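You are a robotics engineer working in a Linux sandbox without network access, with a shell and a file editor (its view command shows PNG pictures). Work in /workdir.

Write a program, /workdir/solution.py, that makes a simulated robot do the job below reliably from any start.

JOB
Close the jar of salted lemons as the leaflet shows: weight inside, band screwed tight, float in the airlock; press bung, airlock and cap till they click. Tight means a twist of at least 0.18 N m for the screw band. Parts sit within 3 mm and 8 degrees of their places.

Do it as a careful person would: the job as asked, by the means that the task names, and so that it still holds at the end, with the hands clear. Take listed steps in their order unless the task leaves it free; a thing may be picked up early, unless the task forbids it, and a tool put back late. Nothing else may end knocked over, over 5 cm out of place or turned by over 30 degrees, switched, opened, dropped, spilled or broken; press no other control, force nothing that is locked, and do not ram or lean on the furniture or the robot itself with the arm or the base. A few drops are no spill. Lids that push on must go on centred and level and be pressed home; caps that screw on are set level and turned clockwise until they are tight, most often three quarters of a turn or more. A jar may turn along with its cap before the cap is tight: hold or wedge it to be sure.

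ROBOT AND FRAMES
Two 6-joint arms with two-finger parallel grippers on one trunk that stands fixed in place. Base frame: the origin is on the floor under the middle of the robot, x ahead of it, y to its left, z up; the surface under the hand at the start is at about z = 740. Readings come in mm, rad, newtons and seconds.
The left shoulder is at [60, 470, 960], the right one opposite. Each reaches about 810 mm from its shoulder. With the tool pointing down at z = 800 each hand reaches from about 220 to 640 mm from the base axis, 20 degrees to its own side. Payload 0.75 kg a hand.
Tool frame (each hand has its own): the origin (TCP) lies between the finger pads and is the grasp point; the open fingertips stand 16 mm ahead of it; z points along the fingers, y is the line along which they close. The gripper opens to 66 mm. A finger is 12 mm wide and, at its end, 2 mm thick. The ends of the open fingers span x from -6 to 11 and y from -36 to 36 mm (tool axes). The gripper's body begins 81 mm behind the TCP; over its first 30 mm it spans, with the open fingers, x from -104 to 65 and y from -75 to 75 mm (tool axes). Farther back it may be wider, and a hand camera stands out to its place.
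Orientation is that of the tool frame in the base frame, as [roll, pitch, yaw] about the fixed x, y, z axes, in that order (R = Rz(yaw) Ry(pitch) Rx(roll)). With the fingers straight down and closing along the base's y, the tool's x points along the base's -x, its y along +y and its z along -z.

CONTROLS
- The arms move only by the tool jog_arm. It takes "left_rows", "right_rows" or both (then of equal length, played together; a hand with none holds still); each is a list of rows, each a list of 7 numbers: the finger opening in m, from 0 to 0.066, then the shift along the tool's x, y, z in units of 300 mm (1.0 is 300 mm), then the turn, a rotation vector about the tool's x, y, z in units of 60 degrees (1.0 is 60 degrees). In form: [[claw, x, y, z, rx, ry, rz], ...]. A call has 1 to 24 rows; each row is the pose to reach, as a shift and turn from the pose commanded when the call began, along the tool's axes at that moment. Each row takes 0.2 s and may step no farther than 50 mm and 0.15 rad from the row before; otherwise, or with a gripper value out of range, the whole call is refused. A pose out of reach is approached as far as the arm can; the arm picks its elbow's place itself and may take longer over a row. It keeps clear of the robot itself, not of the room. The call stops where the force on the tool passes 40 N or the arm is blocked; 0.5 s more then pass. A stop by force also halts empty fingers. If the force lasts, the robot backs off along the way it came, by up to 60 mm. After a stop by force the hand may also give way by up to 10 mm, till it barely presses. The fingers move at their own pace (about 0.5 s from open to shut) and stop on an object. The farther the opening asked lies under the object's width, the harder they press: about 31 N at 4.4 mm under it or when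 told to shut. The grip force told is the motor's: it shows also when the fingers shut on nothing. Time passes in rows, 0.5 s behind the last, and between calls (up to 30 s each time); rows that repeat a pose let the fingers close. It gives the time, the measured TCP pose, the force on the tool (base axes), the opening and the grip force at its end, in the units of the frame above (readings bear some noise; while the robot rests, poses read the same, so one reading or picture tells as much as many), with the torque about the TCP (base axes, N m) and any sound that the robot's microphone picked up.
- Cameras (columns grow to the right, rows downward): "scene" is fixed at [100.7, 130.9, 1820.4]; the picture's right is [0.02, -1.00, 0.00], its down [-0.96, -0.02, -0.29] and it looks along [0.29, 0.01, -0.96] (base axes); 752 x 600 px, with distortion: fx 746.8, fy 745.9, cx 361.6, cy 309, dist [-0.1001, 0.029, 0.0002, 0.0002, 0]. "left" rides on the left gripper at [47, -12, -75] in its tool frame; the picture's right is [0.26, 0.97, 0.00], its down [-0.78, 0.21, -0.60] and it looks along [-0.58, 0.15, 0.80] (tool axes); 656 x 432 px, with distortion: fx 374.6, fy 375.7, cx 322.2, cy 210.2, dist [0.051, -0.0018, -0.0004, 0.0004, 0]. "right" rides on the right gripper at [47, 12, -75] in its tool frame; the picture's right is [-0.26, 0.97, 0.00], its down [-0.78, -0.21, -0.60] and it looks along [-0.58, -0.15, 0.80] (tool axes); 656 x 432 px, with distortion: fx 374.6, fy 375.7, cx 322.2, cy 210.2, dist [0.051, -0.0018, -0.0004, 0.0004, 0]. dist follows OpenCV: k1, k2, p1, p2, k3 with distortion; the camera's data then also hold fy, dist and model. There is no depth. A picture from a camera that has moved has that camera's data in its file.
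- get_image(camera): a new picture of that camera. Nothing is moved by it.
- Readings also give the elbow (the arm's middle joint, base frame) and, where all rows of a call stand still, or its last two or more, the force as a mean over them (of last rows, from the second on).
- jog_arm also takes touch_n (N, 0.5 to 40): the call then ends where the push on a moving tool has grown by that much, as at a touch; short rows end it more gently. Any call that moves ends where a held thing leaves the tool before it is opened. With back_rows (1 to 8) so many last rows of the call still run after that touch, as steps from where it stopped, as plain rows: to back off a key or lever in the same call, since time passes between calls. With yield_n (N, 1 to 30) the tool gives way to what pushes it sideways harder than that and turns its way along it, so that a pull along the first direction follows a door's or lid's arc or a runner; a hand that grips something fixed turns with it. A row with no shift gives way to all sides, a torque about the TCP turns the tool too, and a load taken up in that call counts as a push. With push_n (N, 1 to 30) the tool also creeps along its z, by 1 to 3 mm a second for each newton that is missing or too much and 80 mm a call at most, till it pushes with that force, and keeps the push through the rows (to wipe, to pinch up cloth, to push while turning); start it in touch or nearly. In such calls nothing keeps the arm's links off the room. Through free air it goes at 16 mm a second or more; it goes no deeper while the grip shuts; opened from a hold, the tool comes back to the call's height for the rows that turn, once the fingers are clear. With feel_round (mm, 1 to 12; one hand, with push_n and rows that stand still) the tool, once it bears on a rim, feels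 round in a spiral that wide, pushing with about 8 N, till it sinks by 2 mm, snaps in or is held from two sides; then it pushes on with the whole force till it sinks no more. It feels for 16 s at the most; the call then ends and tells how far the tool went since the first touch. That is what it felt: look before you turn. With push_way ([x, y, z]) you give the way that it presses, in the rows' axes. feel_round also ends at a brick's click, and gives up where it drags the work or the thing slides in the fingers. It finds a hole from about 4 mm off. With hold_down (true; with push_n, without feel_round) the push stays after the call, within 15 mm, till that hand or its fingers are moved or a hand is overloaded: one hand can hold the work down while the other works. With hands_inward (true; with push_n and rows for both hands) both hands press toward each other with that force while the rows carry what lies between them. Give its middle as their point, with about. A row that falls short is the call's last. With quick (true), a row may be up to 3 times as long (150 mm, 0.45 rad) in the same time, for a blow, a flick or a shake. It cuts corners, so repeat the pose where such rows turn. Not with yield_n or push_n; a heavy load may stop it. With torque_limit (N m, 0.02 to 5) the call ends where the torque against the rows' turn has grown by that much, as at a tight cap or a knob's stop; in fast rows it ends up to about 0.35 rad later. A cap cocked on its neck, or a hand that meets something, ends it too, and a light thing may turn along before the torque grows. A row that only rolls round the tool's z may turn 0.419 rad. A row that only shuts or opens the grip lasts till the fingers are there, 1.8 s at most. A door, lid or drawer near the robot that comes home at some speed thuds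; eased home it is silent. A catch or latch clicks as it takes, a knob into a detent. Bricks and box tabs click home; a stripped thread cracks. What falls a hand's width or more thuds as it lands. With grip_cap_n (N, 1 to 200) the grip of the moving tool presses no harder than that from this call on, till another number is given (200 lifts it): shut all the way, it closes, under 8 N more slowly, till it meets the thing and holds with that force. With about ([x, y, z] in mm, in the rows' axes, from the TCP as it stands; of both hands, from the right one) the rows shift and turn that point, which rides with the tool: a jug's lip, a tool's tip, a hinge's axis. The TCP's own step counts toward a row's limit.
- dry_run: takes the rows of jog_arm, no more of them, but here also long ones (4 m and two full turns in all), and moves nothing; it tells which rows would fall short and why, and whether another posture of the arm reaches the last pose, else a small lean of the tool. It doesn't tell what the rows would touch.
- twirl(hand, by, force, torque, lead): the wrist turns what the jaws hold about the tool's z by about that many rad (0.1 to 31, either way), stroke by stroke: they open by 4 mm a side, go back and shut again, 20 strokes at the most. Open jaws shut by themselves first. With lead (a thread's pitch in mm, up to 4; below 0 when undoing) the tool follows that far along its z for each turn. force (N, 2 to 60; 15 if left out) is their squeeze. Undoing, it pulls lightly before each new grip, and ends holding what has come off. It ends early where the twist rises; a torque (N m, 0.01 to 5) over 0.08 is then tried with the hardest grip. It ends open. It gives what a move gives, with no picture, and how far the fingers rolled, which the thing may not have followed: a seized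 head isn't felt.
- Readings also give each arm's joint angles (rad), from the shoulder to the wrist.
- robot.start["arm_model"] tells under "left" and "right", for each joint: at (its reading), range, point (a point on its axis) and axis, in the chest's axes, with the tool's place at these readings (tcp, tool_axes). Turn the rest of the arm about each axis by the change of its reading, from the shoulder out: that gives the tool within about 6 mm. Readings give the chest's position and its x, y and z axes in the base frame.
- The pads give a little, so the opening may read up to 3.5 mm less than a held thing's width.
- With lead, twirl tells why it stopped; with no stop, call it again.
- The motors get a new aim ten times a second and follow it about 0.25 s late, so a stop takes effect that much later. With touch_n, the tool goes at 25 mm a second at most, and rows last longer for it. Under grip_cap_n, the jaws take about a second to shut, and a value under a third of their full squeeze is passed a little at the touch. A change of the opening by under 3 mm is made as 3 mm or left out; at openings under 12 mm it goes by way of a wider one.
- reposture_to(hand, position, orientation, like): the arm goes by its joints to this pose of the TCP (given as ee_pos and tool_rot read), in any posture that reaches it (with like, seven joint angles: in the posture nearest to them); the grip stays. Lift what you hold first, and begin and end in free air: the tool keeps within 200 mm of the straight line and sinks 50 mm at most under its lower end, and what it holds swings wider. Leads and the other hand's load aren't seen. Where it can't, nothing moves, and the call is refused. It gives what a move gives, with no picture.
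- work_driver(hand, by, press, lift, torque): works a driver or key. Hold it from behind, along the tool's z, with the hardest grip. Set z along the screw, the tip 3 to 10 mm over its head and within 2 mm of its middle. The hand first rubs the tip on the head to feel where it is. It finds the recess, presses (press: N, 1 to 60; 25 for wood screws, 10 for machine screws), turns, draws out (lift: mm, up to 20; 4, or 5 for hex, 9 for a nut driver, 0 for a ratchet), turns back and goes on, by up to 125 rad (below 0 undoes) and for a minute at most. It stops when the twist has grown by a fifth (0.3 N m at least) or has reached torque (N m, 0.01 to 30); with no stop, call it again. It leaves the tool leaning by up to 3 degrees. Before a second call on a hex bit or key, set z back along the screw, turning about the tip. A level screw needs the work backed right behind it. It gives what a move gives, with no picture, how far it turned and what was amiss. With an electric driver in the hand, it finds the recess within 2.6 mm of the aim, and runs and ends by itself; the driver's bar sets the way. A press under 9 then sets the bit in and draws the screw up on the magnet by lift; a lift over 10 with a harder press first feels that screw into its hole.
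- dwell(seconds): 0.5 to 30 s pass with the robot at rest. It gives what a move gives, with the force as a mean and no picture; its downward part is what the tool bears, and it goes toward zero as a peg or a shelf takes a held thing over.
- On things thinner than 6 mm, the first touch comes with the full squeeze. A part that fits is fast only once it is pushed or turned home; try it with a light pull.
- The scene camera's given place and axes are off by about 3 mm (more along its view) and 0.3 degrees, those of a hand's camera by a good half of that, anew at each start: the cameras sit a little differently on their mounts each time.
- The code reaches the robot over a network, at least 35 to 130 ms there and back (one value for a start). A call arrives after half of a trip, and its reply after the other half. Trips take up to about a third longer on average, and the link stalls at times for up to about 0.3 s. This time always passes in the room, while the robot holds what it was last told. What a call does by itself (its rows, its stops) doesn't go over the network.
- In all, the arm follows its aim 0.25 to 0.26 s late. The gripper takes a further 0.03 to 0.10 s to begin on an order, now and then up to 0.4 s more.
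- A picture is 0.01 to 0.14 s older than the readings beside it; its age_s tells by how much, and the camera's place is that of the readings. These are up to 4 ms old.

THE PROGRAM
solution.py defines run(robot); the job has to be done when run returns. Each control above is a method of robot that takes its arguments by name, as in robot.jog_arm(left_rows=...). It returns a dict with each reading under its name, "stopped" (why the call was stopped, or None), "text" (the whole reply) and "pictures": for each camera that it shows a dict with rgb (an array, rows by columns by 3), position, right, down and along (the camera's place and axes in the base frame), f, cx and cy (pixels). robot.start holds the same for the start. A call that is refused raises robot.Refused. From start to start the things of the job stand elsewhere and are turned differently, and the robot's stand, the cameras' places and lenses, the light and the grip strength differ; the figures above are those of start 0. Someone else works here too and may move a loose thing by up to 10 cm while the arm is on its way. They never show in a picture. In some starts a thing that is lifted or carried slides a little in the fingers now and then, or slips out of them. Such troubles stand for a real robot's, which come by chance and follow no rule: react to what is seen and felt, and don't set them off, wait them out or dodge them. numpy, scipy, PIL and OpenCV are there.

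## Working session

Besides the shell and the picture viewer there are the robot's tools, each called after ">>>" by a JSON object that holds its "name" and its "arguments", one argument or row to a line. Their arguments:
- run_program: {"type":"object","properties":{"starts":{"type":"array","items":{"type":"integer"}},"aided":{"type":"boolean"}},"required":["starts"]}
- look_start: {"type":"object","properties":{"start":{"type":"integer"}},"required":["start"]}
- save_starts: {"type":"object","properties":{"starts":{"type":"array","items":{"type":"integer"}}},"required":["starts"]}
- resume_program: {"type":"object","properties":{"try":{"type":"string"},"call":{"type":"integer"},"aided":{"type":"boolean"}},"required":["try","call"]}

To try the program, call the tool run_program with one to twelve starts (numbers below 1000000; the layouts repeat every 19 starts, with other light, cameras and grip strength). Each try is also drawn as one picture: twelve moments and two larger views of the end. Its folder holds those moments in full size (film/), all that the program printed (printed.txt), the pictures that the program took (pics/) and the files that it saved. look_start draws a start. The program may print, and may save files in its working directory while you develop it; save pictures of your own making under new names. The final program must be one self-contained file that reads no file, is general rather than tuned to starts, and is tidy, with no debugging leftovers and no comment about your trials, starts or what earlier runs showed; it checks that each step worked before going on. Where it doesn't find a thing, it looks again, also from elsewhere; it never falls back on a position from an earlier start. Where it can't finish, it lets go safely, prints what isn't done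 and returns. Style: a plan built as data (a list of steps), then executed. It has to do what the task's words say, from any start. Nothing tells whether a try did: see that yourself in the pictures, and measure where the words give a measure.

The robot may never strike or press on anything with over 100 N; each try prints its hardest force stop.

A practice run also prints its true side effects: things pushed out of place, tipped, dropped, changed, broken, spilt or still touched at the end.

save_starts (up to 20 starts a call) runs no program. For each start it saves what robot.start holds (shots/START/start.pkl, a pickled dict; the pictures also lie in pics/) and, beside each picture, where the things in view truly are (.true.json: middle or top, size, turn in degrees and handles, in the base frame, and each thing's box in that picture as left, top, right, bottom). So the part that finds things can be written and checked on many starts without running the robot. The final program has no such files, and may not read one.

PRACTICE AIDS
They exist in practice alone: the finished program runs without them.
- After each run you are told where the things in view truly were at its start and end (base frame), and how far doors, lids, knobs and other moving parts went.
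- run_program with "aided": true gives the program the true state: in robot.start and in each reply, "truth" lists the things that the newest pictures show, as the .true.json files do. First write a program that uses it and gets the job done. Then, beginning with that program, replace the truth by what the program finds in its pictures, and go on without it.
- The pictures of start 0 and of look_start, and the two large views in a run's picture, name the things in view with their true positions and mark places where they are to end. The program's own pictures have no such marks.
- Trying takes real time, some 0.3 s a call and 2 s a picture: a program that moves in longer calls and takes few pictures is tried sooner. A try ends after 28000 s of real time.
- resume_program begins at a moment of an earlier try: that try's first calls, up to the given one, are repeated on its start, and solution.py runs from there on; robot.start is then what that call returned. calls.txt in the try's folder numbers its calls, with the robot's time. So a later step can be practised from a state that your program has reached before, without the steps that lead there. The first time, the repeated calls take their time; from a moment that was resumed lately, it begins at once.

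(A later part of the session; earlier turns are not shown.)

```bash
cd /workdir; ls dev dev/src runs; cat dev/build.py; cat dev/src/00_head.py dev/src/10_geom.py dev/src/20_arm.py dev/src/30_parts.py
```

```text
dev:
__pycache__
ba.py
build.py
data.py
dv.py
harness.py
kin.py
mv.py
old
sheet.py
sol.py
src
t2.py
t3.py
t4.py
t5.py
t6.py
t_search.py
t_stock.py
vis.py

dev/src:
00_head.py
10_geom.py
20_arm.py
30_parts.py
40_vision.py
50_world.py
55_stock.py
60_room.py
70_motion.py
75_grasp.py
80_job.py

runs:
002_start0
003_start16
004_start16
005_start16
006_start16
007_start16
008_start16
009_start19
009_start20
009_start21
009_start22
009_start23
009_start24
009_start25
009_start26
009_start27
009_start28
009_start29
009_start30
010_start31
010_start32
010_start33
010_start34
010_start35
010_start36
010_start37
011_start34
012_start34
013_start34
import glob,sys
src=''.join(open(f).read() for f in sorted(glob.glob('/workdir/dev/src/[0-9]*.py'))).rstrip()+'\n'
open('/workdir/dev/sol.py','w').write(src)
if 'final' in sys.argv: open('/workdir/solution.py','w').write(src)
"""Closes the jar of salted lemons: weight, lid, screw band, bung, airlock cup, float and cap.

The parts are found by colour and measured by fitting their outlines in the pictures. The same
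measurements calibrate the arms. Lengths are in mm, angles in rad and forces in N.
"""
from collections import namedtuple

import cv2
import numpy as np
from scipy import ndimage
from scipy.spatial.transform import Rotation

TABLE = 740.0
UP = np.array([0.0, 0.0, 1.0])
SIDE = {"left": 1.0, "right": -1.0}


class Setback(Exception):
    """A step went wrong in a way that another attempt may put right."""


# ---------------------------------------------------------------- geometry

def turn(vector):
    return cv2.Rodrigues(np.asarray(vector, float))[0]


def turn_vector(matrix):
    return Rotation.from_matrix(matrix).as_rotvec()


def turn_y(angle):
    c, s = np.cos(angle), np.sin(angle)
    return np.array([[c, 0, s], [0, 1, 0], [-s, 0, c]])


def turn_z(angle):
    c, s = np.cos(angle), np.sin(angle)
    return np.array([[c, -s, 0], [s, c, 0], [0, 0, 1]])


def frame(axes=np.eye(3), origin=(0, 0, 0)):
    result = np.eye(4)
    result[:3, :3], result[:3, 3] = axes, origin
    return result


def inverse(f):
    return frame(f[:3, :3].T, -f[:3, :3].T @ f[:3, 3])


def swing(vector, pivot, shift=0.0):
    """The motion that turns by a rotation vector about a pivot and then shifts."""
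    axes = turn(vector)
    return frame(axes, pivot - axes @ pivot + shift)


def raised(f, height):
    return frame(origin=height * UP) @ f


def carry(f, points):
    return points @ f[:3, :3].T + f[:3, 3]


def carry_pose(f, pose):
    """A round part's pose is six numbers: its middle and its axis."""
    return np.r_[carry(f, pose[:3]), f[:3, :3] @ pose[3:]]


def unit(vector):
    return vector / (np.linalg.norm(vector, axis=-1, keepdims=True) + 1e-12)


def wrap(angle):
    return (angle + np.pi) % (2 * np.pi) - np.pi


def ramp(value):
    return np.clip(value, 0, 1)


def passes(eye, rays, solid):
    """Which rays from the eye miss a convex solid, given as rows (a, b, c, d) with a x + b y + c z <= d."""
    rate = rays @ solid[:, :3].T + 1e-9
    cut = (solid[:, 3] - solid[:, :3] @ eye) / rate
    return np.where(rate < 0, cut, 0).max(-1) >= np.where(rate > 0, cut, 1).min(-1)


def spread(position, tilt):
    """Covariance of a pose with these standard deviations."""
    return np.diag([position ** 2] * 3 + [tilt ** 2] * 3).astype(float)


def tool_axes(heading, lean):
    """Fingers down and leaning towards the heading; a positive lean has the camera underneath."""
    return turn_z(heading) @ turn_y(np.pi - lean)


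# ---------------------------------------------------------------- the arms

UPPER_ARM, ELBOW_BEND, FOREARM, HAND = np.hypot(60, 300), np.arctan2(60, 300), 300.0, 199.7
JOINT_LOW = np.array([-3.054, -1.815, 0.035, -3.054, -1.833, -3.054])
JOINT_HIGH = np.array([3.054, 1.222, 3.107, 3.054, 2.199, 3.054])
STIFFNESS = np.array([70.0, 265.0, 227.0, 58.0, 75.0, 20.0])  # N m per rad
FINGERTIP = np.array([3.0, 0.0, 16.0])
OPEN = 66.0


def shoulder(hand):
    return np.array([60.0, 470.0 * SIDE[hand], 960.0])


def chain(hand, q):
    """The tool frame, the joints' axes and a point on each axis."""
    sign = -SIDE[hand]
    base = turn_z(sign * q[0])
    root = shoulder(hand)
    elbow = root + base @ turn_y(q[1] + ELBOW_BEND)[:, 2] * UPPER_ARM
    fore = base @ turn_y(q[1] + q[2])
    wrist = elbow + fore[:, 2] * FOREARM
    rolled = fore @ turn_z(sign * q[3])
    tool = rolled @ turn_y(q[4]) @ turn_z(sign * q[5])
    axes = np.array([sign * UP, base[:, 1], base[:, 1], sign * fore[:, 2], rolled[:, 1], sign * tool[:, 2]])
    return frame(tool, wrist + tool[:, 2] * HAND), axes, np.array([root, root, elbow, wrist, wrist, wrist])


def jacobian(hand, q):
    tool, axes, points = chain(hand, q)
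    return np.vstack([np.cross(axes, tool[:3, 3] - points).T, axes.T])


def postures(hand, tool):
    """The joint angles, for both ways of bending the wrist, that put the tool there."""
    sign = -SIDE[hand]
    wrist = tool[:3, 3] - HAND * tool[:3, 2] - shoulder(hand)
    cosine = (wrist @ wrist - UPPER_ARM ** 2 - FOREARM ** 2) / (2 * UPPER_ARM * FOREARM)
    if abs(cosine) > 1:
        return []
    heading, bend = np.arctan2(wrist[1], wrist[0]), np.arccos(cosine)
    rise = (np.arctan2(np.hypot(wrist[0], wrist[1]), wrist[2])
            - np.arctan2(FOREARM * np.sin(bend), UPPER_ARM + FOREARM * cosine))
    m = (turn_z(heading) @ turn_y(rise + bend)).T @ tool[:3, :3]
    arm = [sign * heading, rise - ELBOW_BEND, bend + ELBOW_BEND]
    a, b, c = np.arctan2(m[1, 2], m[0, 2]), np.arccos(np.clip(m[2, 2], -1, 1)), np.arctan2(m[2, 1], -m[2, 0])
    return [np.array(arm + [sign * a, b, sign * c]),
            np.array(arm + [wrap(sign * a + np.pi), -b, wrap(sign * c + np.pi)])]


def read_joints(reply, hand):
    """The joint angles, refined by the finer reading of the tool's pose."""
    q = np.delete(reply[hand + "_joint angles"], 2)
    tool = chain(hand, q)[0]
    axes = Rotation.from_euler("xyz", reply[hand + "_tool_rot"]).as_matrix()
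    weight = 1 / np.array([0.2] * 3 + [0.0012] * 3)
    miss = np.r_[reply[hand + "_ee_pos"] - tool[:3, 3], turn_vector(axes @ tool[:3, :3].T)] * weight
    j = jacobian(hand, q) * weight[:, None]
    return q + np.linalg.solve(j.T @ j + np.eye(6) / 0.0006 ** 2, j.T @ miss)


def joint_lag(hand, q):
    """How far the commands lead the joints: the mean, from gravity, and the half-width, from friction."""
    tool, axes, points = chain(hand, q)
    masses = [(1, 0.8, (points[1] + points[2]) / 2), (2, 1.0, 0.55 * points[2] + 0.45 * points[3]),
              (5, 1.0, carry(tool, np.array([-15.0, 0.0, -120.0])))]
    load = [9.81e-3 * sum(kg * axes[j] @ np.cross(UP, at - points[j]) for last, kg, at in masses if last >= j)
            for j in (1, 2)]
    mean = np.array([0, -2.25 * load[0], -1.9 * load[1], 0, 0, 0])
    half = np.array([2.7, 5.6 + 0.95 * abs(load[0]), 8.0, 2.7, 2.7, 2.7])
    return mean / 1000, half / 1000


# ---------------------------------------------------------------- the parts

class Shape:
    """A round part, given in (radius, height) from its foot.

    The profile is its cross-section. Rings, walls and dark lines show as edges in a picture, and
    the painted stretch of the surface has its colour. The bulk is the room it takes up, as
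    cylinders (radius, from, to).
    """

    def __init__(self, name, colour, profile, rings, walls, lines=(), painted=None, bulk=None, clear=False):
        self.name, self.colour, self.clear = name, colour, clear
        self.radius, self.height = np.max([*profile, *rings], axis=0)
        self.bulk = bulk or [(self.radius, 0, self.height)]
        middle = np.array([0, self.height / 2])
        self.rings = np.array([*lines, *rings]) - middle
        self.lines = len(lines)
        self.walls = np.reshape(walls, (-1, 2, 2)) - middle
        self.size = np.hypot(self.radius, self.height / 2)
        section = np.zeros((int(self.height * 4) + 9, int(self.radius * 4) + 9), np.uint8)
        corners = [(r + 1 if r else -1, z + 1) for r, z in profile]
        cv2.fillPoly(section, [np.round(np.multiply(corners, 64)).astype(np.int32)], 1, shift=4)
        self.core = cv2.erode(section, np.ones((3, 3), np.uint8)).astype(bool)
        r, z = np.linspace(*(np.array(painted) - middle), 8).T
        angle = np.arange(96) * 2.4
        self.paint = np.c_[np.tile(r, 12) * np.cos(angle), np.tile(r, 12) * np.sin(angle), np.tile(z, 12)]

    @staticmethod
    def facing(pose):
        """The part's frame, with its x axis towards the origin (the camera)."""
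        side = unit(np.cross(pose[:3], pose[3:]) + 1e-9)
        return frame(np.c_[np.cross(side, pose[3:]), side, pose[3:]], pose[:3])

    def hides(self, pose, points):
        """Which points, in the camera's frame, lie behind the part."""
        rays, length = unit(points), np.linalg.norm(points, axis=1)
        nearest = rays @ pose[:3]
        hidden = (pose[:3] @ pose[:3] - nearest ** 2 < self.size ** 2) & (length > nearest - self.size)
        far = np.minimum(length - 0.8, nearest + self.size)[hidden, None]
        depth = far + np.minimum(nearest[hidden, None] - self.size - far, 0) * np.linspace(0, 1, 40) ** 1.5
        x, y, z = np.moveaxis(carry(inverse(self.facing(pose)), depth[..., None] * rays[hidden, None]), -1, 0)
        row = np.clip((z + self.height / 2 + 1) * 4 + 0.5, 0, self.core.shape[0] - 1).astype(int)
        column = np.clip((np.hypot(x, y) + 1) * 4 + 0.5, 0, self.core.shape[1] - 1).astype(int)
        hidden[hidden] = self.core[row, column].any(axis=1)
        return hidden

    def edges(self, pose, spacing):
        """Points and tangents of the edges that face the camera, and the number of the edge of each."""
        own = self.facing(pose)
        eye = inverse(own)[:3, 3]
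        rows = []
        for n, (r, z) in enumerate(self.rings):
            a = np.linspace(0, 2 * np.pi, int(np.clip(2 * np.pi * r / spacing, 12, 120)), endpoint=False)
            rows.append(np.c_[r * np.cos(a), r * np.sin(a), z + 0 * a, -np.sin(a), np.cos(a), 0 * a, n + 0 * a])
        for n, ((r0, z0), (r1, z1)) in enumerate(self.walls, len(self.rings)):
            slope = (r1 - r0) / (z1 - z0)
            cosine = (r0 + slope * (eye[2] - z0)) / max(eye[0], 1e-6)
            if abs(cosine) < 1:
                count = int(np.clip((z1 - z0) * unit(eye)[0] / spacing, 1, 40))
                z = z0 + (z1 - z0) * (np.arange(count) + 0.5) / count
                r = r0 + slope * (z - z0)
                for sine in np.sqrt(1 - cosine ** 2) * np.array([1, -1]):
                    along = np.tile([slope * cosine, slope * sine, 1, n], (count, 1))
                    rows.append(np.c_[r * cosine, r * sine, z, along])
        rows = np.vstack(rows)
        points = carry(own, rows[:, :3])
        shown = ~self.hides(pose, points)
        return points[shown], rows[shown, 3:6] @ own[:3, :3].T, rows[shown, 6].astype(int)

    def standing(self, x, y):
        return np.array([x, y, TABLE + self.height / 2, 0, 0, 1])

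    def lying(self, x, y, heading):
        return np.array([x, y, TABLE + self.radius, np.cos(heading), np.sin(heading), 0])

    def point(self, pose, height):
        """The point on the axis at this height over the foot."""
        return pose[:3] + pose[3:] * (height - self.height / 2)


JAR = Shape("jar", "yellow",
            [(0, 0), (46.8, 0), (46.8, 13.5), (45, 14.5), (44, 14.5), (44, 85), (21, 108), (0, 108)],
            rings=[(46.8, 0), (46.8, 13.5), (45, 14.5), (22.1, 111.6), (22.1, 133.8), (25.7, 133.8)],
            walls=[[(46.8, 0), (46.8, 13.5)]], painted=[(30, 40), (15, 105)],
            bulk=[(47, 0, 98), (36, 98, 109), (27, 109, 134)])
WEIGHT = Shape("weight", "brown",
               [(0, 0), (19, 0), (20, 1), (20, 7), (8.1, 9), (6.9, 19.6), (5.9, 20.6), (0, 20.6)],
               rings=[(20, 7), (6.9, 19.6), (5.9, 20.6), (8.1, 9)], walls=[[(20, 1), (20, 7)]],
               painted=[(18, 7), (2, 11)])
LID = Shape("lid", "white",
            [(7.2, 0), (21, 0), (21, 5.6), (25.75, 5.6), (25.75, 7.8), (12.5, 8), (12.5, 19.2), (7.2, 19.2)],
            rings=[(25.75, 5.6), (25.75, 7.8), (12.5, 19.1), (7.2, 18.2)], walls=[[(12.5, 8), (12.5, 19)]],
            painted=[(19, 8), (11, 18)])
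BAND = Shape("band", "gold",
             [(26.5, 0), (29.25, 0), (29.25, 15.7), (27.8, 17.5), (19.5, 17.5), (19.5, 16.5), (26.5, 16.5)],
             rings=[(29.25, 0), (29.2, 15.7), (27.8, 17.5), (19.5, 17.5)], walls=[[(29.25, 0), (29.25, 15.7)]],
             painted=[(28, 6), (22, 17)])
BUNG = Shape("bung", "red",
             [(4.1, 0), (6.5, 0), (7.1, 3), (7.1, 8.6), (11.5, 8.6), (11.5, 19.5), (4.1, 19.5)],
             rings=[(6.5, 0), (11.5, 8.6), (11.46, 19.5), (4.1, 18.5)],
             walls=[[(11.46, 8.6), (11.46, 19.5)], [(7.1, 3), (7.1, 8.6)]], painted=[(10, 10), (8, 19)])
CUP = Shape("airlock cup", "white",
            [(0, 0), (2.5, 0), (3.9, 3), (3.9, 15.3), (15, 15.3), (15, 61.8), (0, 61.8)],
            rings=[(2.5, 0), (15, 15.3), (15, 61.8)], lines=[(15, 39)],
            walls=[[(15, 15.3), (15, 61.8)], [(3.9, 3), (3.9, 15.3)]], painted=[(11, 20), (11, 58)],
            bulk=[(4, 0, 15), (15.5, 15, 62)], clear=True)
FLOAT = Shape("float", "orange", [(0, 0), (8.93, 0), (8.93, 30.9), (8, 32), (0, 32)],
              rings=[(8.93, 0), (8.93, 30.9)], walls=[[(8.93, 0), (8.93, 30.9)]], painted=[(7, 3), (6, 30)])
CAP = Shape("cap", "green", [(0, 0), (19.35, 0), (19.35, 12), (18.3, 13), (0, 13)],
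            rings=[(19.35, 0), (19.3, 12.2)], walls=[[(19.35, 0), (19.35, 12)]], painted=[(18, 4), (4, 13)])
SHAPES = [JAR, BUNG, CAP, BAND, FLOAT, WEIGHT, LID, CUP]

# Hue and its spread in degrees, then the least and the most saturation.
COLOURS = {"red": (5, 9, 0.5, 2), "orange": (27, 8, 0.62, 2), "brown": (12, 15, 0.22, 0.68),
           "gold": (45, 11, 0.25, 2), "yellow": (52, 11, 0.35, 2), "green": (130, 28, 0.2, 2),
           "wood": (32, 9, 0.25, 0.7), "table": (210, 25, 0.11, 2)}
```

```bash
cd /workdir; cat dev/src/40_vision.py dev/src/50_world.py
```

```text
# ---------------------------------------------------------------- pictures

Sighting = namedtuple("Sighting", "pose covariance quality shown")  # in the camera's frame


def camera_frame(data):
    u, _, v = np.linalg.svd(np.c_[data["right"], data["down"], data["along"]])
    return frame(u @ v, data["position"])


def finger_solids(opening):
    """Each finger as two convex solids in the tool frame."""
    half, solids = opening / 2, []
    for side in (1, -1):
        blade = [(0, 0, 1, 16.5), (0, 0, -1, 60), (1, 0, 0.19, 11.6), (-1, 0, 0.34, 8.0),
                 (0, side, 0.46, half + 9.9), (0, -side, -0.09, -half - 0.9)]
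        root = [(0, 0, 1, -52), (0, 0, -1, 70), (1, 0, 0, 32), (-1, 0, 0, 30),
                (0, side, 0, half + 42), (0, -side, 0, -half - 4.5)]
        solids += [np.array(blade), np.array(root)]
    return solids


class Picture:
    """One picture with its lens. Points and poses are in the camera's frame."""

    def __init__(self, data, mount=None, opening=None):
        self.rgb, self.mount, self.opening = data["rgb"], mount, opening
        self.size = np.array(self.rgb.shape[1::-1])
        self.focal = np.array([data["f"], data.get("fy", data["f"])])
        self.centre = np.array([data["cx"], data["cy"]])
        self.lens = data.get("dist", np.zeros(5))
        self.log = cv2.GaussianBlur(np.log(self.rgb.astype(np.float32) + 25), (0, 0), 0.7)
        gx, gy = cv2.Sobel(self.log, -1, 1, 0) / 4, cv2.Sobel(self.log, -1, 0, 1) / 4
        steep = np.sqrt((gx * gx + gy * gy).sum(2))
        # Edge directions as doubled angles, so that dark-to-light and light-to-dark count alike.
        self.grain = np.dstack([(gx * gx - gy * gy).sum(2), 2 * (gx * gy).sum(2)])
        self.grain /= (steep * (steep + 0.12) + 1e-6)[..., None]
        self.hsv = cv2.cvtColor(cv2.GaussianBlur(self.rgb.astype(np.float32), (0, 0), 0.8), cv2.COLOR_RGB2HSV)
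        self.maps = {}
        # Every fourth pixel: 1 where the fingers leave the view free.
        grid = np.dstack(np.meshgrid(*(np.arange(0.0, n, 4) for n in self.size)))
        lens = np.array([[self.focal[0], 0, self.centre[0]], [0, self.focal[1], self.centre[1]], [0, 0, 1]])
        rays = cv2.undistortPoints(grid.reshape(-1, 1, 2), lens, np.array(self.lens, float))[:, 0]
        far = np.c_[rays, np.ones(len(rays))] * 1000
        self.uncovered = self.shows(far).reshape(grid.shape[:2]).astype(np.float32)

    def colour(self, name):
        """How much each pixel has this colour, from 0 to 1."""
        if name not in self.maps:
            hue, saturation, value = cv2.split(self.hsv)
            if name == "white":
                match = ramp(1.2 - saturation / 0.3) * ramp(value / np.median(value) * 3 - 1.8)
            elif name == "warm":
                match = ramp(1 - (self.log[..., 2] - self.log[..., 0]) / 0.35)
            else:
                middle, width, least, most = COLOURS[name]
                match = (ramp(2 - 1.5 * np.abs((hue - middle + 180) % 360 - 180) / width) * ramp(value / 12 - 1)
                         * ramp((saturation - least) * 10 + 0.5) * ramp((most - saturation) * 10 + 0.5))
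            if name == "table":
                match = np.maximum(match, ramp((self.rgb[..., 2] - 243.0) / 8))
            self.maps[name] = match.astype(np.float32)
        return self.maps[name]

    def project(self, points):
        x, y = np.moveaxis(np.clip(points[..., :2] / np.maximum(points[..., 2:], 1), -1.3, 1.3), -1, 0)
        k1, k2, p1, p2 = self.lens[:4]
        r2 = x * x + y * y
        gain = 1 + k1 * r2 + k2 * r2 * r2
        return np.stack([x * gain + 2 * p1 * x * y + p2 * (r2 + 2 * x * x),
                         y * gain + 2 * p2 * x * y + p1 * (r2 + 2 * y * y)], -1) * self.focal + self.centre

    def shows(self, points, others=()):
        """Which points are in view and behind neither a finger nor one of the other parts."""
        pixels = self.project(points)
        shown = (points[:, 2] > 20) & (pixels > 3).all(1) & (pixels < self.size - 4).all(1)
        if self.opening is not None:
            for solid in finger_solids(self.opening):
                shown &= passes(self.mount[:3, 3], points @ self.mount[:3, :3].T, solid)
        for shape, pose in others:
            if not shape.clear:
                shown[shown] = ~shape.hides(pose, points[shown])
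        return shown

    @staticmethod
    def sample(image, pixels, border=cv2.BORDER_REPLICATE):
        grid = np.array(pixels, np.float32, ndmin=3, order="C")
        return cv2.remap(image, grid, None, cv2.INTER_LINEAR, borderMode=border)

    def outline(self, shape, pose, others=()):
        """The visible edge points of a part, their pixels, normals and edge numbers, and their share of all."""
        points, tangents, edge = shape.edges(pose, 3.5 * np.linalg.norm(pose[:3]) / self.focal[0])
        shown = self.shows(points, others)
        points, pixels = points[shown], self.project(points[shown])
        along = unit(self.project(points + 0.2 * tangents[shown]) - pixels)
        return points, pixels, along[:, ::-1] * [1, -1], edge[shown], shown.mean()

    def agreement(self, pixels, normals, reach):
        """How well the picture's edges follow an outline, for each shift of up to reach pixels."""
        cells = np.round(pixels).astype(int)
        low, high = cells.min(0), cells.max(0) + 1
        stencil = np.zeros((*(high - low)[::-1], 2), np.float32)
        doubled = np.c_[normals[:, 0] ** 2 - normals[:, 1] ** 2, 2 * normals[:, 0] * normals[:, 1]]
        np.add.at(stencil, tuple((cells - low).T[::-1]), doubled)
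        x, y = np.meshgrid(np.arange(low[0] - reach, high[0] + reach), np.arange(low[1] - reach, high[1] + reach))
        window = cv2.remap(self.grain, x.astype(np.float32), y.astype(np.float32), cv2.INTER_NEAREST)
        return cv2.matchTemplate(window, stencil, cv2.TM_CCORR) / len(pixels)

    def align(self, shape, guesses, reach, others=()):
        """Shifts each guess by up to reach mm across the view to its best fit; best first."""
        results = []
        for pose in guesses:
            _, pixels, normals, _, share = self.outline(shape, pose, others)
            if len(pixels) < 12:
                continue
            scale = self.focal[0] / pose[2]
            span = int(np.clip(reach * scale, 2, 70))
            score = cv2.GaussianBlur(self.agreement(pixels, normals, span), (0, 0), 1.0) * share ** 0.25
            row, column = np.unravel_index(score.argmax(), score.shape)
            results.append((score.max(), pose + np.r_[column - span, row - span, 0, 0, 0, 0] / scale))
        return [pose for _, pose in sorted(results, key=lambda result: -result[0])]

    def edge_peaks(self, pixels, normals, dark, reach):
        """Offsets and strengths of the edges (or dark lines) that cross each normal."""
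        offsets = np.arange(-reach - 2.5, reach + 2.6, 0.5)
        lines = pixels[:, None] + offsets[:, None] * normals[:, None]
        aside = normals[:, None, ::-1] * [1.5, -1.5]
        level = sum(self.sample(self.log, lines + k * aside) for k in (-1, 0, 1)) / 3
        edge = np.linalg.norm(level[:, 7:-3] - level[:, 3:-7], axis=2)
        trough = np.maximum((level[:, 10:] + level[:, :-10]) / 2 - level[:, 5:-5], 0).sum(2)
        strength = np.where(dark[:, None], trough, edge)
        before, here, after = strength[:, :-2], strength[:, 1:-1], strength[:, 2:]
        peak = (here >= before) & (here > after)
        between = 0.25 * (before - after) / np.minimum(before - 2 * here + after, -1e-6)
        return offsets[6:-6] + peak * between, peak * here / (here + 0.12)

    def fit(self, shape, guess, covariance, others=(), expected=None):
        """Fits a part's outline to the edges near a guess; None if too little of it shows."""
        pose, prior = guess, np.linalg.inv(covariance)
        expected = guess if expected is None else expected
        for reach, widths in ((5, (3, 2, 1.5)), (3, (1.5, 1, 1)), (2.5, (1, 0.7, 0.7))):
            points, pixels, normals, edge, share = self.outline(shape, pose, others)
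            dark = edge < shape.lines
            if len(points) < 12:
                return None
            slope = np.stack([((self.project(points + 0.01 * e) - pixels) * normals).sum(1) * 100
                              for e in np.eye(3)], 1)
            j = np.c_[slope, np.cross(np.cross(points - pose[:3], slope), pose[3:])]
            offsets, strengths = self.edge_peaks(pixels, normals, dark, reach)
            step, each = np.zeros(6), np.arange(len(points))
            for width in widths:
                pull = strengths ** 2 / (1 + ((offsets - (j @ step)[:, None]) / width) ** 2) ** 2
                best = pull.argmax(1)
                weight = 2 * pull[each, best]
                information = j.T @ (j * weight[:, None]) + prior
                step = np.linalg.solve(information, j.T @ (weight * offsets[each, best]) + prior @ (expected - pose))
            pose = np.r_[pose[:3] + step[:3], unit(pose[3:] + step[3:])]
        paint = carry(shape.facing(pose), shape.paint)
        paint = paint[self.shows(paint, others)]
        if len(paint) < 8:
            return None
        tint = self.sample(self.colour(shape.colour), self.project(paint)).mean()
        grain = self.sample(self.grain, pixels + normals * (j @ step)[:, None])[0]
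        match = grain[:, 0] * (normals[:, 0] ** 2 - normals[:, 1] ** 2) + grain[:, 1] * 2 * normals.prod(1)
        match = np.average(np.where(dark, np.sqrt(pull.max(1)), match), weights=1 / (np.bincount(edge)[edge] + 6))
        pixel = np.linalg.norm(pose[:3]) / self.focal[0]
        blur = spread(0.25 * pixel, 0.4 * pixel / shape.size)
        blur[:3, :3] += np.outer(pose[:3], pose[:3]) * (0.3 * pixel / shape.size) ** 2
        return Sighting(pose, np.linalg.inv(information) + blur, match * ramp(tint / 0.6), share)

    def track(self, shape, expected, covariance, others=()):
        """Measures a part close to where it is expected."""
        ray = unit(expected[:3])
        across = np.eye(3) - np.outer(ray, ray)
        reach = 3 * np.sqrt(np.linalg.eigvalsh(across @ covariance[:3, :3] @ across)[-1])
        depth = np.sqrt(ray @ covariance[:3, :3] @ ray)
        steps = (0, -1.2, 1.2) if depth * shape.size * self.focal[0] > 2 * expected[2] ** 2 else (0,)
        guesses = self.align(shape, [expected + np.r_[ray, 0, 0, 0] * depth * k for k in steps], reach, others)
        return self.fit(shape, guesses[0], covariance, others, expected) if guesses else None

    def search(self, shape, camera, slack, lying, others=()):
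        """Sightings of a part anywhere on the table, best first; slack is the camera's doubt, in rad."""
        x, y = np.meshgrid(np.arange(150, 800, 2.5), np.arange(-600, 600, 2.5), indexing="ij")
        z = TABLE + (shape.radius if lying else 0.6 * shape.height)
        to_camera = inverse(camera)
        points = carry(to_camera, np.dstack([x, y, z + 0 * x]))
        pixels = self.project(points)
        shown = self.sample(self.uncovered, pixels / 4, cv2.BORDER_CONSTANT) * (points[..., 2] > 20)
        tint, table = (self.sample(self.colour(name), pixels) * shown for name in (shape.colour, "table"))
        width = shape.radius / 2.5
        blobs = cv2.GaussianBlur(tint, (0, 0), 0.7 * width) - cv2.GaussianBlur(tint, (0, 0), 1.8 * width)
        blobs *= ramp(0.1 + 3 * cv2.GaussianBlur(table, (0, 0), 1.5 * width))
        peaks = np.argwhere((blobs > 0.015) & (blobs == ndimage.maximum_filter(blobs, int(2 * width))))
        sightings = []
        for i, k in sorted(peaks, key=lambda peak: -blobs[tuple(peak)])[:6]:
            if lying:
                poses = [shape.lying(x[i, k], y[i, k], a) for a in np.arange(24) * np.pi / 12]
            else:
                poses = [shape.standing(x[i, k], y[i, k])]
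            poses = [carry_pose(to_camera, pose) for pose in poses]
            if slack > 0.02 and not lying:
                poses = [poses[0] * np.repeat([1 + slack * n, 1], 3) for n in (-1, 0, 1)]
            for guess in self.align(shape, poses, 0.7 * shape.size + 4, others)[:2 if lying else 1]:
                covariance = spread(4, 0.12 if lying else slack + 0.01)
                covariance[:3, :3] += np.outer(guess[:3], guess[:3]) * slack ** 2
                sighting = self.fit(shape, guess, covariance, others)
                if sighting:
                    credit = self.on_table(shape, sighting.pose) * ramp(0.3 + sighting.shown)
                    sightings.append(sighting._replace(quality=sighting.quality * credit))
        return sorted(sightings, key=lambda sighting: -sighting.quality)

    def on_table(self, shape, pose):
        """Near 1 if the table shows round a part, near 0 for a drawing on the leaflet."""
        a = np.linspace(0, 2 * np.pi, 32, endpoint=False)
        ring = pose[:3] + np.c_[np.cos(a), np.sin(a), 0 * a] * (shape.size + 3)
        ring = ring[self.shows(ring)]
        return ramp(0.2 + 2.5 * self.sample(self.colour("table"), self.project(ring)).mean()) if len(ring) else 0.0


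# ---------------------------------------------------------------- what is known

class Mark:
    """A part for as long as it stays in one place. Its pose is six numbers of the world's state."""

    def __init__(self, shape, index):
        self.shape, self.index = shape, index


View = namedtuple("View", "camera q picture")


class World:
    """Estimates the errors of arms and cameras and the poses of the parts from all sightings at once.

    An arm's errors: six joint offsets, the turn and shift of its base, and those of its camera.
    """

    ARM_DOUBT = np.repeat([0.04, 0.005, 3.0, 0.003, 1.2], [6, 3, 3, 3, 3])
    SCENE_DOUBT = np.repeat([0.007, 4.0], 3)

    def __init__(self, start):
        self.state, self.priors, self.sightings = np.zeros(0), [], []
        self.errors, self.mounts = {}, {}
        for name, doubt in (("left", self.ARM_DOUBT), ("right", self.ARM_DOUBT), ("scene", self.SCENE_DOUBT)):
            self.errors[name] = self.extend(0 * doubt)
            self.priors.append((self.errors[name], np.diag(1 / doubt), 0 * doubt, False))
        self.scene = camera_frame(start["pictures"]["scene"])
        for hand in SIDE:
            tool = chain(hand, read_joints(start, hand))[0]
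            axes = tool[:3, :3].T @ camera_frame(start["pictures"][hand])[:3, :3]
            self.mounts[hand] = frame(axes, [47.15, -12.5 * SIDE[hand], -75.5])
        self.solve()

    def extend(self, values):
        self.state = np.r_[self.state, values]
        return np.arange(len(self.state) - len(values), len(self.state))

    def expect(self, index, matrix, values, doubt):
        """Adds the belief that matrix @ state[index] has these values."""
        self.priors.append((index, np.array(matrix) / np.c_[doubt], np.divide(values, doubt), True))

    def mark(self, shape, pose):
        mark = Mark(shape, self.extend(pose))
        self.expect(mark.index, np.eye(6), pose, [100] * 3 + [1] * 3)
        return mark

    def mark_on_table(self, shape, pose):
        mark = self.mark(shape, pose)
        if abs(pose[5]) > 0.7:
            self.expect(mark.index[2:5], np.eye(3), [TABLE + shape.height / 2, 0, 0], [0.3, 0.004, 0.004])
        else:
            self.expect(mark.index[[2, 5]], np.eye(2), [TABLE + shape.radius, 0], [0.7, 0.02])
        return mark

    def tie(self, mark, other, rise, doubt):
        """Adds the belief that a mark's middle lies this far over another's, with the same axis."""
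        self.expect(np.r_[mark.index, other.index], np.c_[np.eye(6), -np.eye(6)], [0, 0, rise, 0, 0, 0], doubt)

    def pose(self, mark):
        return self.state[mark.index].copy()

    def base(self, hand):
        errors = self.state[self.errors[hand]]
        return swing(errors[6:9], shoulder(hand), errors[9:12])

    def offsets(self, hand):
        return self.state[self.errors[hand][:6]]

    def tool(self, hand, q):
        """Where the tool truly is when the joints read q."""
        return self.base(hand) @ chain(hand, q + self.offsets(hand))[0]

    def postures(self, hand, tool):
        """The joint readings at which the tool truly is there."""
        return [q - self.offsets(hand) for q in postures(hand, inverse(self.base(hand)) @ tool)]

    def mount(self, hand):
        errors = self.state[self.errors[hand]]
        return swing(errors[12:15], FINGERTIP, errors[15:]) @ self.mounts[hand]

    def camera(self, view):
        """A view's camera frame, and for each of its errors the turn and shift that it causes."""
        def free(axes, pivot):
            return np.block([[axes.T, np.cross(pivot, axes.T)], [0 * axes, axes.T]])

        if view.camera == "scene":
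            errors, place = self.state[self.errors["scene"]], self.scene[:3, 3]
            return swing(errors[:3], place, errors[3:]) @ self.scene, free(np.eye(3), place)
        hand = view.camera
        tool, axes, points = chain(hand, view.q + self.offsets(hand))
        twists = np.vstack([np.c_[axes, np.cross(points, axes)], free(np.eye(3), shoulder(hand)),
                            free(tool[:3, :3], carry(tool, FINGERTIP))])
        return self.base(hand) @ tool @ self.mount(hand), twists

    def linearise(self, view, mark, camera, twists):
        """A mark's pose in a view, its derivatives and the indices of the state that they belong to."""
        pose, axes = self.pose(mark), camera[:3, :3]
        by_errors = -np.c_[(np.cross(twists[:, :3], pose[:3]) + twists[:, 3:]) @ axes,
                           np.cross(twists[:, :3], pose[3:]) @ axes].T
        return (carry_pose(inverse(camera), pose), np.c_[by_errors, np.kron(np.eye(2), axes.T)],
                np.r_[self.errors[view.camera], mark.index])

    def predict(self, view, mark):
        """Where a mark should show in a view, with the covariance of that."""
        pose, j, index = self.linearise(view, mark, *self.camera(view))
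        return pose, j @ self.covariance[np.ix_(index, index)] @ j.T

    def add(self, view, mark, sighting):
        wobble = spread(0.15 + 0.0012 * np.linalg.norm(sighting.pose[:3]), 0.003)
        self.sightings.append((view._replace(picture=None), mark, sighting.pose,
                               np.linalg.cholesky(np.linalg.inv(sighting.covariance + wobble)).T))

    def solve(self, tolerances=(4, 3, 3)):
        """Robust least squares, one round for each tolerance (in standard deviations)."""
        for tolerance in tolerances:
            terms = [(index, matrix, values - matrix @ self.state[index], robust)
                     for index, matrix, values, robust in self.priors]
            last = None
            for view, mark, seen, weights in self.sightings:
                if last is None or view.camera != last.camera or view.q is not last.q:
                    last, camera = view, self.camera(view)
                pose, j, index = self.linearise(view, mark, *camera)
                terms.append((index, weights @ j, weights @ (seen - pose), True))
            information, pull = np.zeros((len(self.state),) * 2), np.zeros(len(self.state))
            for index, j, miss, robust in terms:
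                trust = 1 / (1 + miss @ miss / tolerance ** 2) if robust else 1
                information[np.ix_(index, index)] += trust * j.T @ j
                pull[index] += trust * j.T @ miss
            self.covariance = np.linalg.inv(information)
            self.state = self.state + self.covariance @ pull
            axes = self.state[self.errors["scene"][-1] + 1:].reshape(-1, 6)[:, 3:]
            axes[:] = unit(axes)
```

```bash
cd /workdir; cat dev/src/55_stock.py dev/src/60_room.py dev/src/70_motion.py
```

```text
FAINT = 0.2  # sightings of a lower quality count for nothing


def on_the_table(shape, camera, pose):
    """The resting pose, in the base frame, that a sighting stands for."""
    middle, axis = np.split(carry_pose(camera, pose), 2)
    rest = shape.standing(0, 0) if abs(axis[2]) > 0.7 else shape.lying(0, 0, np.arctan2(axis[1], axis[0]))
    eye = camera[:3, 3]
    rest[:3] = eye + (middle - eye) * (rest[2] - eye[2]) / min(middle[2] - eye[2], -1)
    return rest


def agree(world, shape, found, gate, marks):
    """Marks a part at the free place that most of the (view, sightings) pairs bear out, or gives None."""
    placed = [[(s, on_the_table(shape, world.camera(view)[0], s.pose)) for s in sightings if s.quality > FAINT]
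              for view, sightings in found]
    best, most = None, 0.04
    for sighting, pose in (pair for pairs in placed for pair in pairs):
        if any(np.linalg.norm((world.pose(m) - pose)[:2]) < m.shape.radius + 0.5 * shape.radius for m in marks):
            continue
        backers = []
        for (view, _), pairs in zip(found, placed):
            near = [s for s, other in pairs
                    if np.linalg.norm(other[:3] - pose[:3]) < gate and other[3:] @ pose[3:] > 0.9]
            backers += [(view, s) for s in near[:1]]
        support = sum((s.quality - FAINT) ** 2 for _, s in backers) + 0.1 * (sighting.quality - FAINT) ** 2
        if support > most:
            best, most = (pose, backers), support
    if best is None:
        return None
    mark = world.mark_on_table(shape, best[0])
    for view, sighting in best[1]:
        world.add(view, mark, sighting)
    return mark


def in_view(world, view, marks):
    """Shapes and poses of the marks in a view's camera frame."""
    to_camera = inverse(world.camera(view)[0])
    return [(mark.shape, carry_pose(to_camera, world.pose(mark))) for mark in marks]


def find(world, shape, views, marks, lying):
    """Searches the table for a part in calibrated views, among the marks of the other parts."""
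    found = [(view, view.picture.search(shape, world.camera(view)[0], 0.012, lying, in_view(world, view, marks)))
             for view in views]
    mark = agree(world, shape, found, 12, marks)
    world.solve((12, 6, 3, 3))
    return mark


def calibrate(world, views):
    """Finds the standing parts in the first pictures and calibrates the arms on them. Returns their marks."""
    found = {shape: [(view, view.picture.search(shape, world.camera(view)[0],
                                                0.01 if view.camera == "scene" else 0.06, False))
                     for view in views] for shape in SHAPES if shape is not CUP}
    size, beliefs = len(world.state), len(world.priors)
    for gate in (70, 25, 12):
        world.state, world.priors, world.sightings = world.state[:size], world.priors[:beliefs], []
        marks = []
        for shape in found:
            marks += filter(None, [agree(world, shape, found[shape], gate, marks if gate < 20 else [])])
        world.solve(gate / 5 * np.array([8, 4, 2, 1, 1]))
        world.solve()
    return {mark.shape: mark for mark in marks}


# ---------------------------------------------------------------- what is in the way

# The levels at which the outline has the colour, the turns tried (degrees), the least distance from
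# the robot, the margin to add, and how far the front leans back over the whole height.
Furnishing = namedtuple("Furnishing", "colour levels length width height turns nearest margin slant")
FURNISHINGS = [Furnishing("warm", (0,), 420, 193, 267, range(-30, 31, 2), 480, 2, 130),  # leaflet
               Furnishing("wood", (28,), 124, 56, 28, range(-90, 90, 3), 250, 1, 0),  # drainer
               Furnishing("wood", (12, 60, 120), 48, 48, 182, (0,), 450, 10, 0)]  # salt mill
CELL = 3.0
GRID = np.dstack(np.meshgrid(np.arange(150, 900, CELL), np.arange(-600, 600, CELL), indexing="ij"))


def level_map(world, views, colour, height, blocks=()):
    """The mean of a colour on a level plane, over the views in which no block hides the cell."""
    cells = np.dstack([GRID, np.full(GRID.shape[:2], TABLE + height)])
    total = count = 0
    for view in views:
        picture, camera = view.picture, world.camera(view)[0]
        points = carry(inverse(camera), cells)
        pixels = picture.project(points)
        shown = picture.sample(picture.uncovered, pixels / 4, cv2.BORDER_CONSTANT) * (points[..., 2] > 20)
        for planes in blocks:
            shown *= passes(camera[:3, 3], cells - camera[:3, 3], planes)
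        total, count = total + shown * picture.sample(picture.colour(colour), pixels), count + shown
    return (total / np.maximum(count, 1.5)).astype(np.float32)


def block(place, width, length, height, margin=0.0, slant=0.0):
    """A block that stands on the table, as a convex solid."""
    normals = unit(np.array([(-1, 0, slant / height), (1, 0, 0), (0, 1, 0), (0, -1, 0), UP])) @ place[:3, :3].T
    points = np.array([(-width, 0, 0), (width, 0, 0), (0, length, 0), (0, -length, 0), (0, 0, 2 * height)]) / 2
    return np.c_[normals, (normals * carry(place, points)).sum(1) + margin]


def find_block(world, views, thing, blocks):
    """The block that a furnishing takes up, or None if it doesn't show."""
    tint = np.min([level_map(world, views, thing.colour, level, blocks) for level in thing.levels], axis=0)
    span = int(np.hypot(thing.length, thing.width) / 2 / CELL) + 6
    around = np.dstack(np.mgrid[-span:span + 1, -span:span + 1]) * CELL
    most, place = 0.3, None
    for angle in np.radians(thing.turns):
        outside = (np.abs(around @ turn_z(angle)[:2, :2]) - [thing.width / 2, thing.length / 2]).max(2)
        rim = -outside * np.exp(-(outside / 7) ** 2)
        kernel = sum(sign * part / part.sum() for sign, part in ((1, ramp(rim)), (-1, ramp(-rim)), (0.3, outside < 0)))
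        score = cv2.filter2D(tint, -1, kernel, borderType=cv2.BORDER_REPLICATE) * (GRID[..., 0] > thing.nearest)
        if score.max() > most:
            most, place = score.max(), frame(turn_z(angle), [*GRID.reshape(-1, 2)[score.argmax()], TABLE])
    if place is None:
        return None
    return block(place, thing.width, thing.length, thing.height, thing.margin, thing.slant)


class Room:
    """The table top and the furnishings on and beside it."""

    def __init__(self, world, views):
        table = level_map(world, views, "table", 0)
        on_top = cv2.morphologyEx((table > 0.3).astype(np.uint8), cv2.MORPH_CLOSE, np.ones((33, 33), np.uint8))
        self.inland = cv2.distanceTransform(np.pad(on_top, 1), cv2.DIST_L2, 3)[1:-1, 1:-1] * CELL
        middle = (np.abs(GRID[:, 0, 0] - 420) < 80)
        off_top = (np.median(on_top[middle], axis=0) < 0.5) & (GRID[0, :, 1] < -200)
        edge = GRID[0, off_top, 1].max(initial=-600)
        self.blocks = []
        for thing in FURNISHINGS:
            planes = find_block(world, views, thing, self.blocks)
            if planes is not None:
                self.blocks.append(planes)
        self.blocks.append(block(frame(origin=[650, edge - 250, TABLE]), 400, 400, 255))  # the plant's table

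    def distance(self, points, parts):
        """Distance of each point from the furnishings and from the parts, given as (shape, pose)."""
        distances = [(points @ planes[:, :3].T - planes[:, 3]).max(-1) for planes in self.blocks]
        for shape, pose in parts:
            along = (points - pose[:3]) @ pose[3:]
            off_axis = np.linalg.norm(points - pose[:3] - along[..., None] * pose[3:], axis=-1)
            for radius, low, high in shape.bulk:
                gaps = np.array([off_axis - radius, np.abs(along + (shape.height - low - high) / 2) - (high - low) / 2])
                distances.append(np.linalg.norm(np.maximum(gaps, 0), axis=0) + np.minimum(gaps.max(0), 0))
        return np.min(distances, axis=0)


# ---------------------------------------------------------------- moving

def hand_spheres(opening):
    """Rows (x, y, z, radius) that stand for a hand in its tool frame, the fingertips first."""
    rows = [(x, side * (opening / 2 + y), 16 - back, 0.5 + 0.1 * back)
            for back in (0, 7, 15, 25, 38, 52, 66) for side in (1, -1)
            for x in (8 + 0.19 * back, -2 - 0.34 * back) for y in (0.05 * back, 1.9 + 0.4 * back)]
    rows += [(x, y, -88, 18) for x in (-14, 14) for y in (-64, -32, 0, 32, 64)]
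    rows += [(x, y, z, 20) for x, z in ((-92, -104), (-66, -104), (-92, -128), (53, -82)) for y in (-12, 12)]
    rows += [(0, 0, z, 42) for z in (-125, -160, -200)]
    return np.array(rows)


def clearance(room, parts, hand, q, world, opening, load=None):
    """The least gap between an arm, with the (shape, pose in the tool frame) that it holds, and all else."""
    tool, _, joints = chain(hand, q + world.offsets(hand))
    spheres = hand_spheres(opening)
    if load is not None:
        shape, pose = load
        a = np.arange(10) * np.pi / 5
        rims = [np.c_[r * np.cos(a), r * np.sin(a), z - shape.height / 2 + 0 * a]
                for r, *ends in shape.bulk for z in ends]
        rims = carry(shape.facing(pose), np.vstack(rims))
        spheres = np.vstack([spheres, np.c_[rims, np.ones(len(rims))]])
    points = carry(world.base(hand), np.vstack([carry(tool, spheres[:, :3]), np.linspace(joints[2], joints[3], 6)]))
    radii = np.r_[spheres[:, 3], [42] * 6]
    over_table = (points[:, 2] - TABLE - radii) * np.where(radii < 3, 10, 1)
    return min((room.distance(points, parts) - radii).min(), over_table.min())


def strain(q):
    """How awkward a posture is; infinite if it's out of range."""
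    margin = np.minimum(q - JOINT_LOW, JOINT_HIGH - q)
    if margin.min() < 0.1 or q[2] < 0.5:
        return np.inf
    return ((ramp(1 - margin / 0.45) ** 2).sum() + 3 * ramp((1 - q[2]) / 0.5) ** 2
            + 4 * ramp(1 - abs(q[4]) / 0.45) ** 2 + 0.15 * q[3] ** 2 + 0.05 * q[5] ** 2)


class Arm:
    """Moves an arm to true poses, allowing for the sag and the friction of its joints."""

    def __init__(self, robot, world, hand):
        self.robot, self.world, self.hand = robot, world, hand
        self.opening = OPEN
        self.read(robot.start)
        self.aim = self.q

    def read(self, reply):
        self.q = read_joints(reply, self.hand)
        self.width = reply[self.hand + "_gripper_width"]
        self.reply = reply
        if reply.get("stopped"):
            self.aim = self.q

    @property
    def tool(self):
        return self.world.tool(self.hand, self.q)

    def nearest(self, tool, q):
        """The posture for a tool pose that follows on from q."""
        options = [q + wrap(option - q) for option in self.world.postures(self.hand, tool)]
        return min(options, key=lambda option: np.abs(option - q).sum(), default=None)

    def aims(self, path):
        """The joint commands that lead the arm through these postures."""
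        before, aims = self.q, []
        mean, half = joint_lag(self.hand, before)
        drag = np.clip(self.aim - before - mean, -1.5 * half, 1.5 * half)
        for q in path:
            mean, half = joint_lag(self.hand, q)
            drag = np.where(q - before > 0.0006, np.maximum(drag, 0.85 * half), drag)
            drag = np.where(q - before < -0.0006, np.minimum(drag, -0.85 * half), drag)
            aims.append(q + mean + drag)
            before = q
        return aims

    def play(self, aims, **options):
        """Sends joint commands as rows, with more rows in between where they lie far apart."""
        steps, last = [], self.aim
        for aim in aims:
            change = inverse(chain(self.hand, last)[0]) @ chain(self.hand, aim)[0]
            count = 1 + int(max(np.linalg.norm(change[:3, 3]) / 40, np.linalg.norm(turn_vector(change[:3, :3])) / 0.13))
            steps += list(np.linspace(last, aim, count + 1)[1:])
            last = aim
        for first in range(0, len(steps), 24):
            origin, rows = inverse(chain(self.hand, self.aim)[0]), []
            for self.aim in steps[first:first + 24]:
                change = origin @ chain(self.hand, self.aim)[0]
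                rows.append([self.opening / 1000, *(change[:3, 3] / 300), *(turn_vector(change[:3, :3]) * 3 / np.pi)])
            self.read(self.robot.jog_arm(**{self.hand + "_rows": np.array(rows).tolist()}, **options))
            if self.reply["stopped"]:
                break
        return self.reply

    def path(self, goal, pace):
        """Postures along the straight way to a tool pose, at most pace mm apart."""
        start, q, path = self.tool, self.q, []
        shift, rotation = goal[:3, 3] - start[:3, 3], turn_vector(goal[:3, :3] @ start[:3, :3].T)
        count = 1 + int(max(np.linalg.norm(shift) / pace, np.linalg.norm(rotation) / 0.1))
        for share in np.linspace(0, 1, count + 1)[1:]:
            q = self.nearest(swing(share * rotation, start[:3, 3], share * shift) @ start, q)
            if q is None:
                raise Setback("the arm doesn't reach there")
            path.append(q)
        return path

    def move(self, goal, pace=8.0):
        """Goes straight to a tool pose. Returns by how much it stays off."""
        aims = self.aims(self.path(goal, pace))
        self.play(aims + aims[-1:])
        return carry(self.tool, FINGERTIP) - carry(goal, FINGERTIP)

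    def swing_to(self, q):
        """Goes to a posture by the joints."""
        for posture in np.linspace(self.q, q, 2 + int(np.abs(q - self.q).max() / 1.6))[1:]:
            self.aim = self.aims([posture])[0]
            tool = chain(self.hand, self.aim)[0]
            self.read(self.robot.reposture_to(
                hand=self.hand, position=tool[:3, 3].tolist(), like=np.insert(self.aim, 2, 0).tolist(),
                orientation=Rotation.from_matrix(tool[:3, :3]).as_euler("xyz").tolist()))

    def grip(self, opening, **options):
        self.opening = opening
        return self.play([self.aim] * 3, **options)

    def give(self, q, force, point):
        """The extra joint commands that make a point of the hand push with this force."""
        lever = point - self.world.tool(self.hand, q)[:3, 3]
        return jacobian(self.hand, q).T @ np.r_[force, np.cross(lever, force)] / 1000 / STIFFNESS

    def press(self, goal, force, point):
        """Pushes a point straight down, with a force that would be left if the tool reached the goal."""
        q = self.nearest(goal, self.q)
        aim = q + joint_lag(self.hand, q)[0] + self.give(q, -force * UP, point)
        return self.play([*np.linspace(self.aim, aim, 7)[1:], aim])
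```

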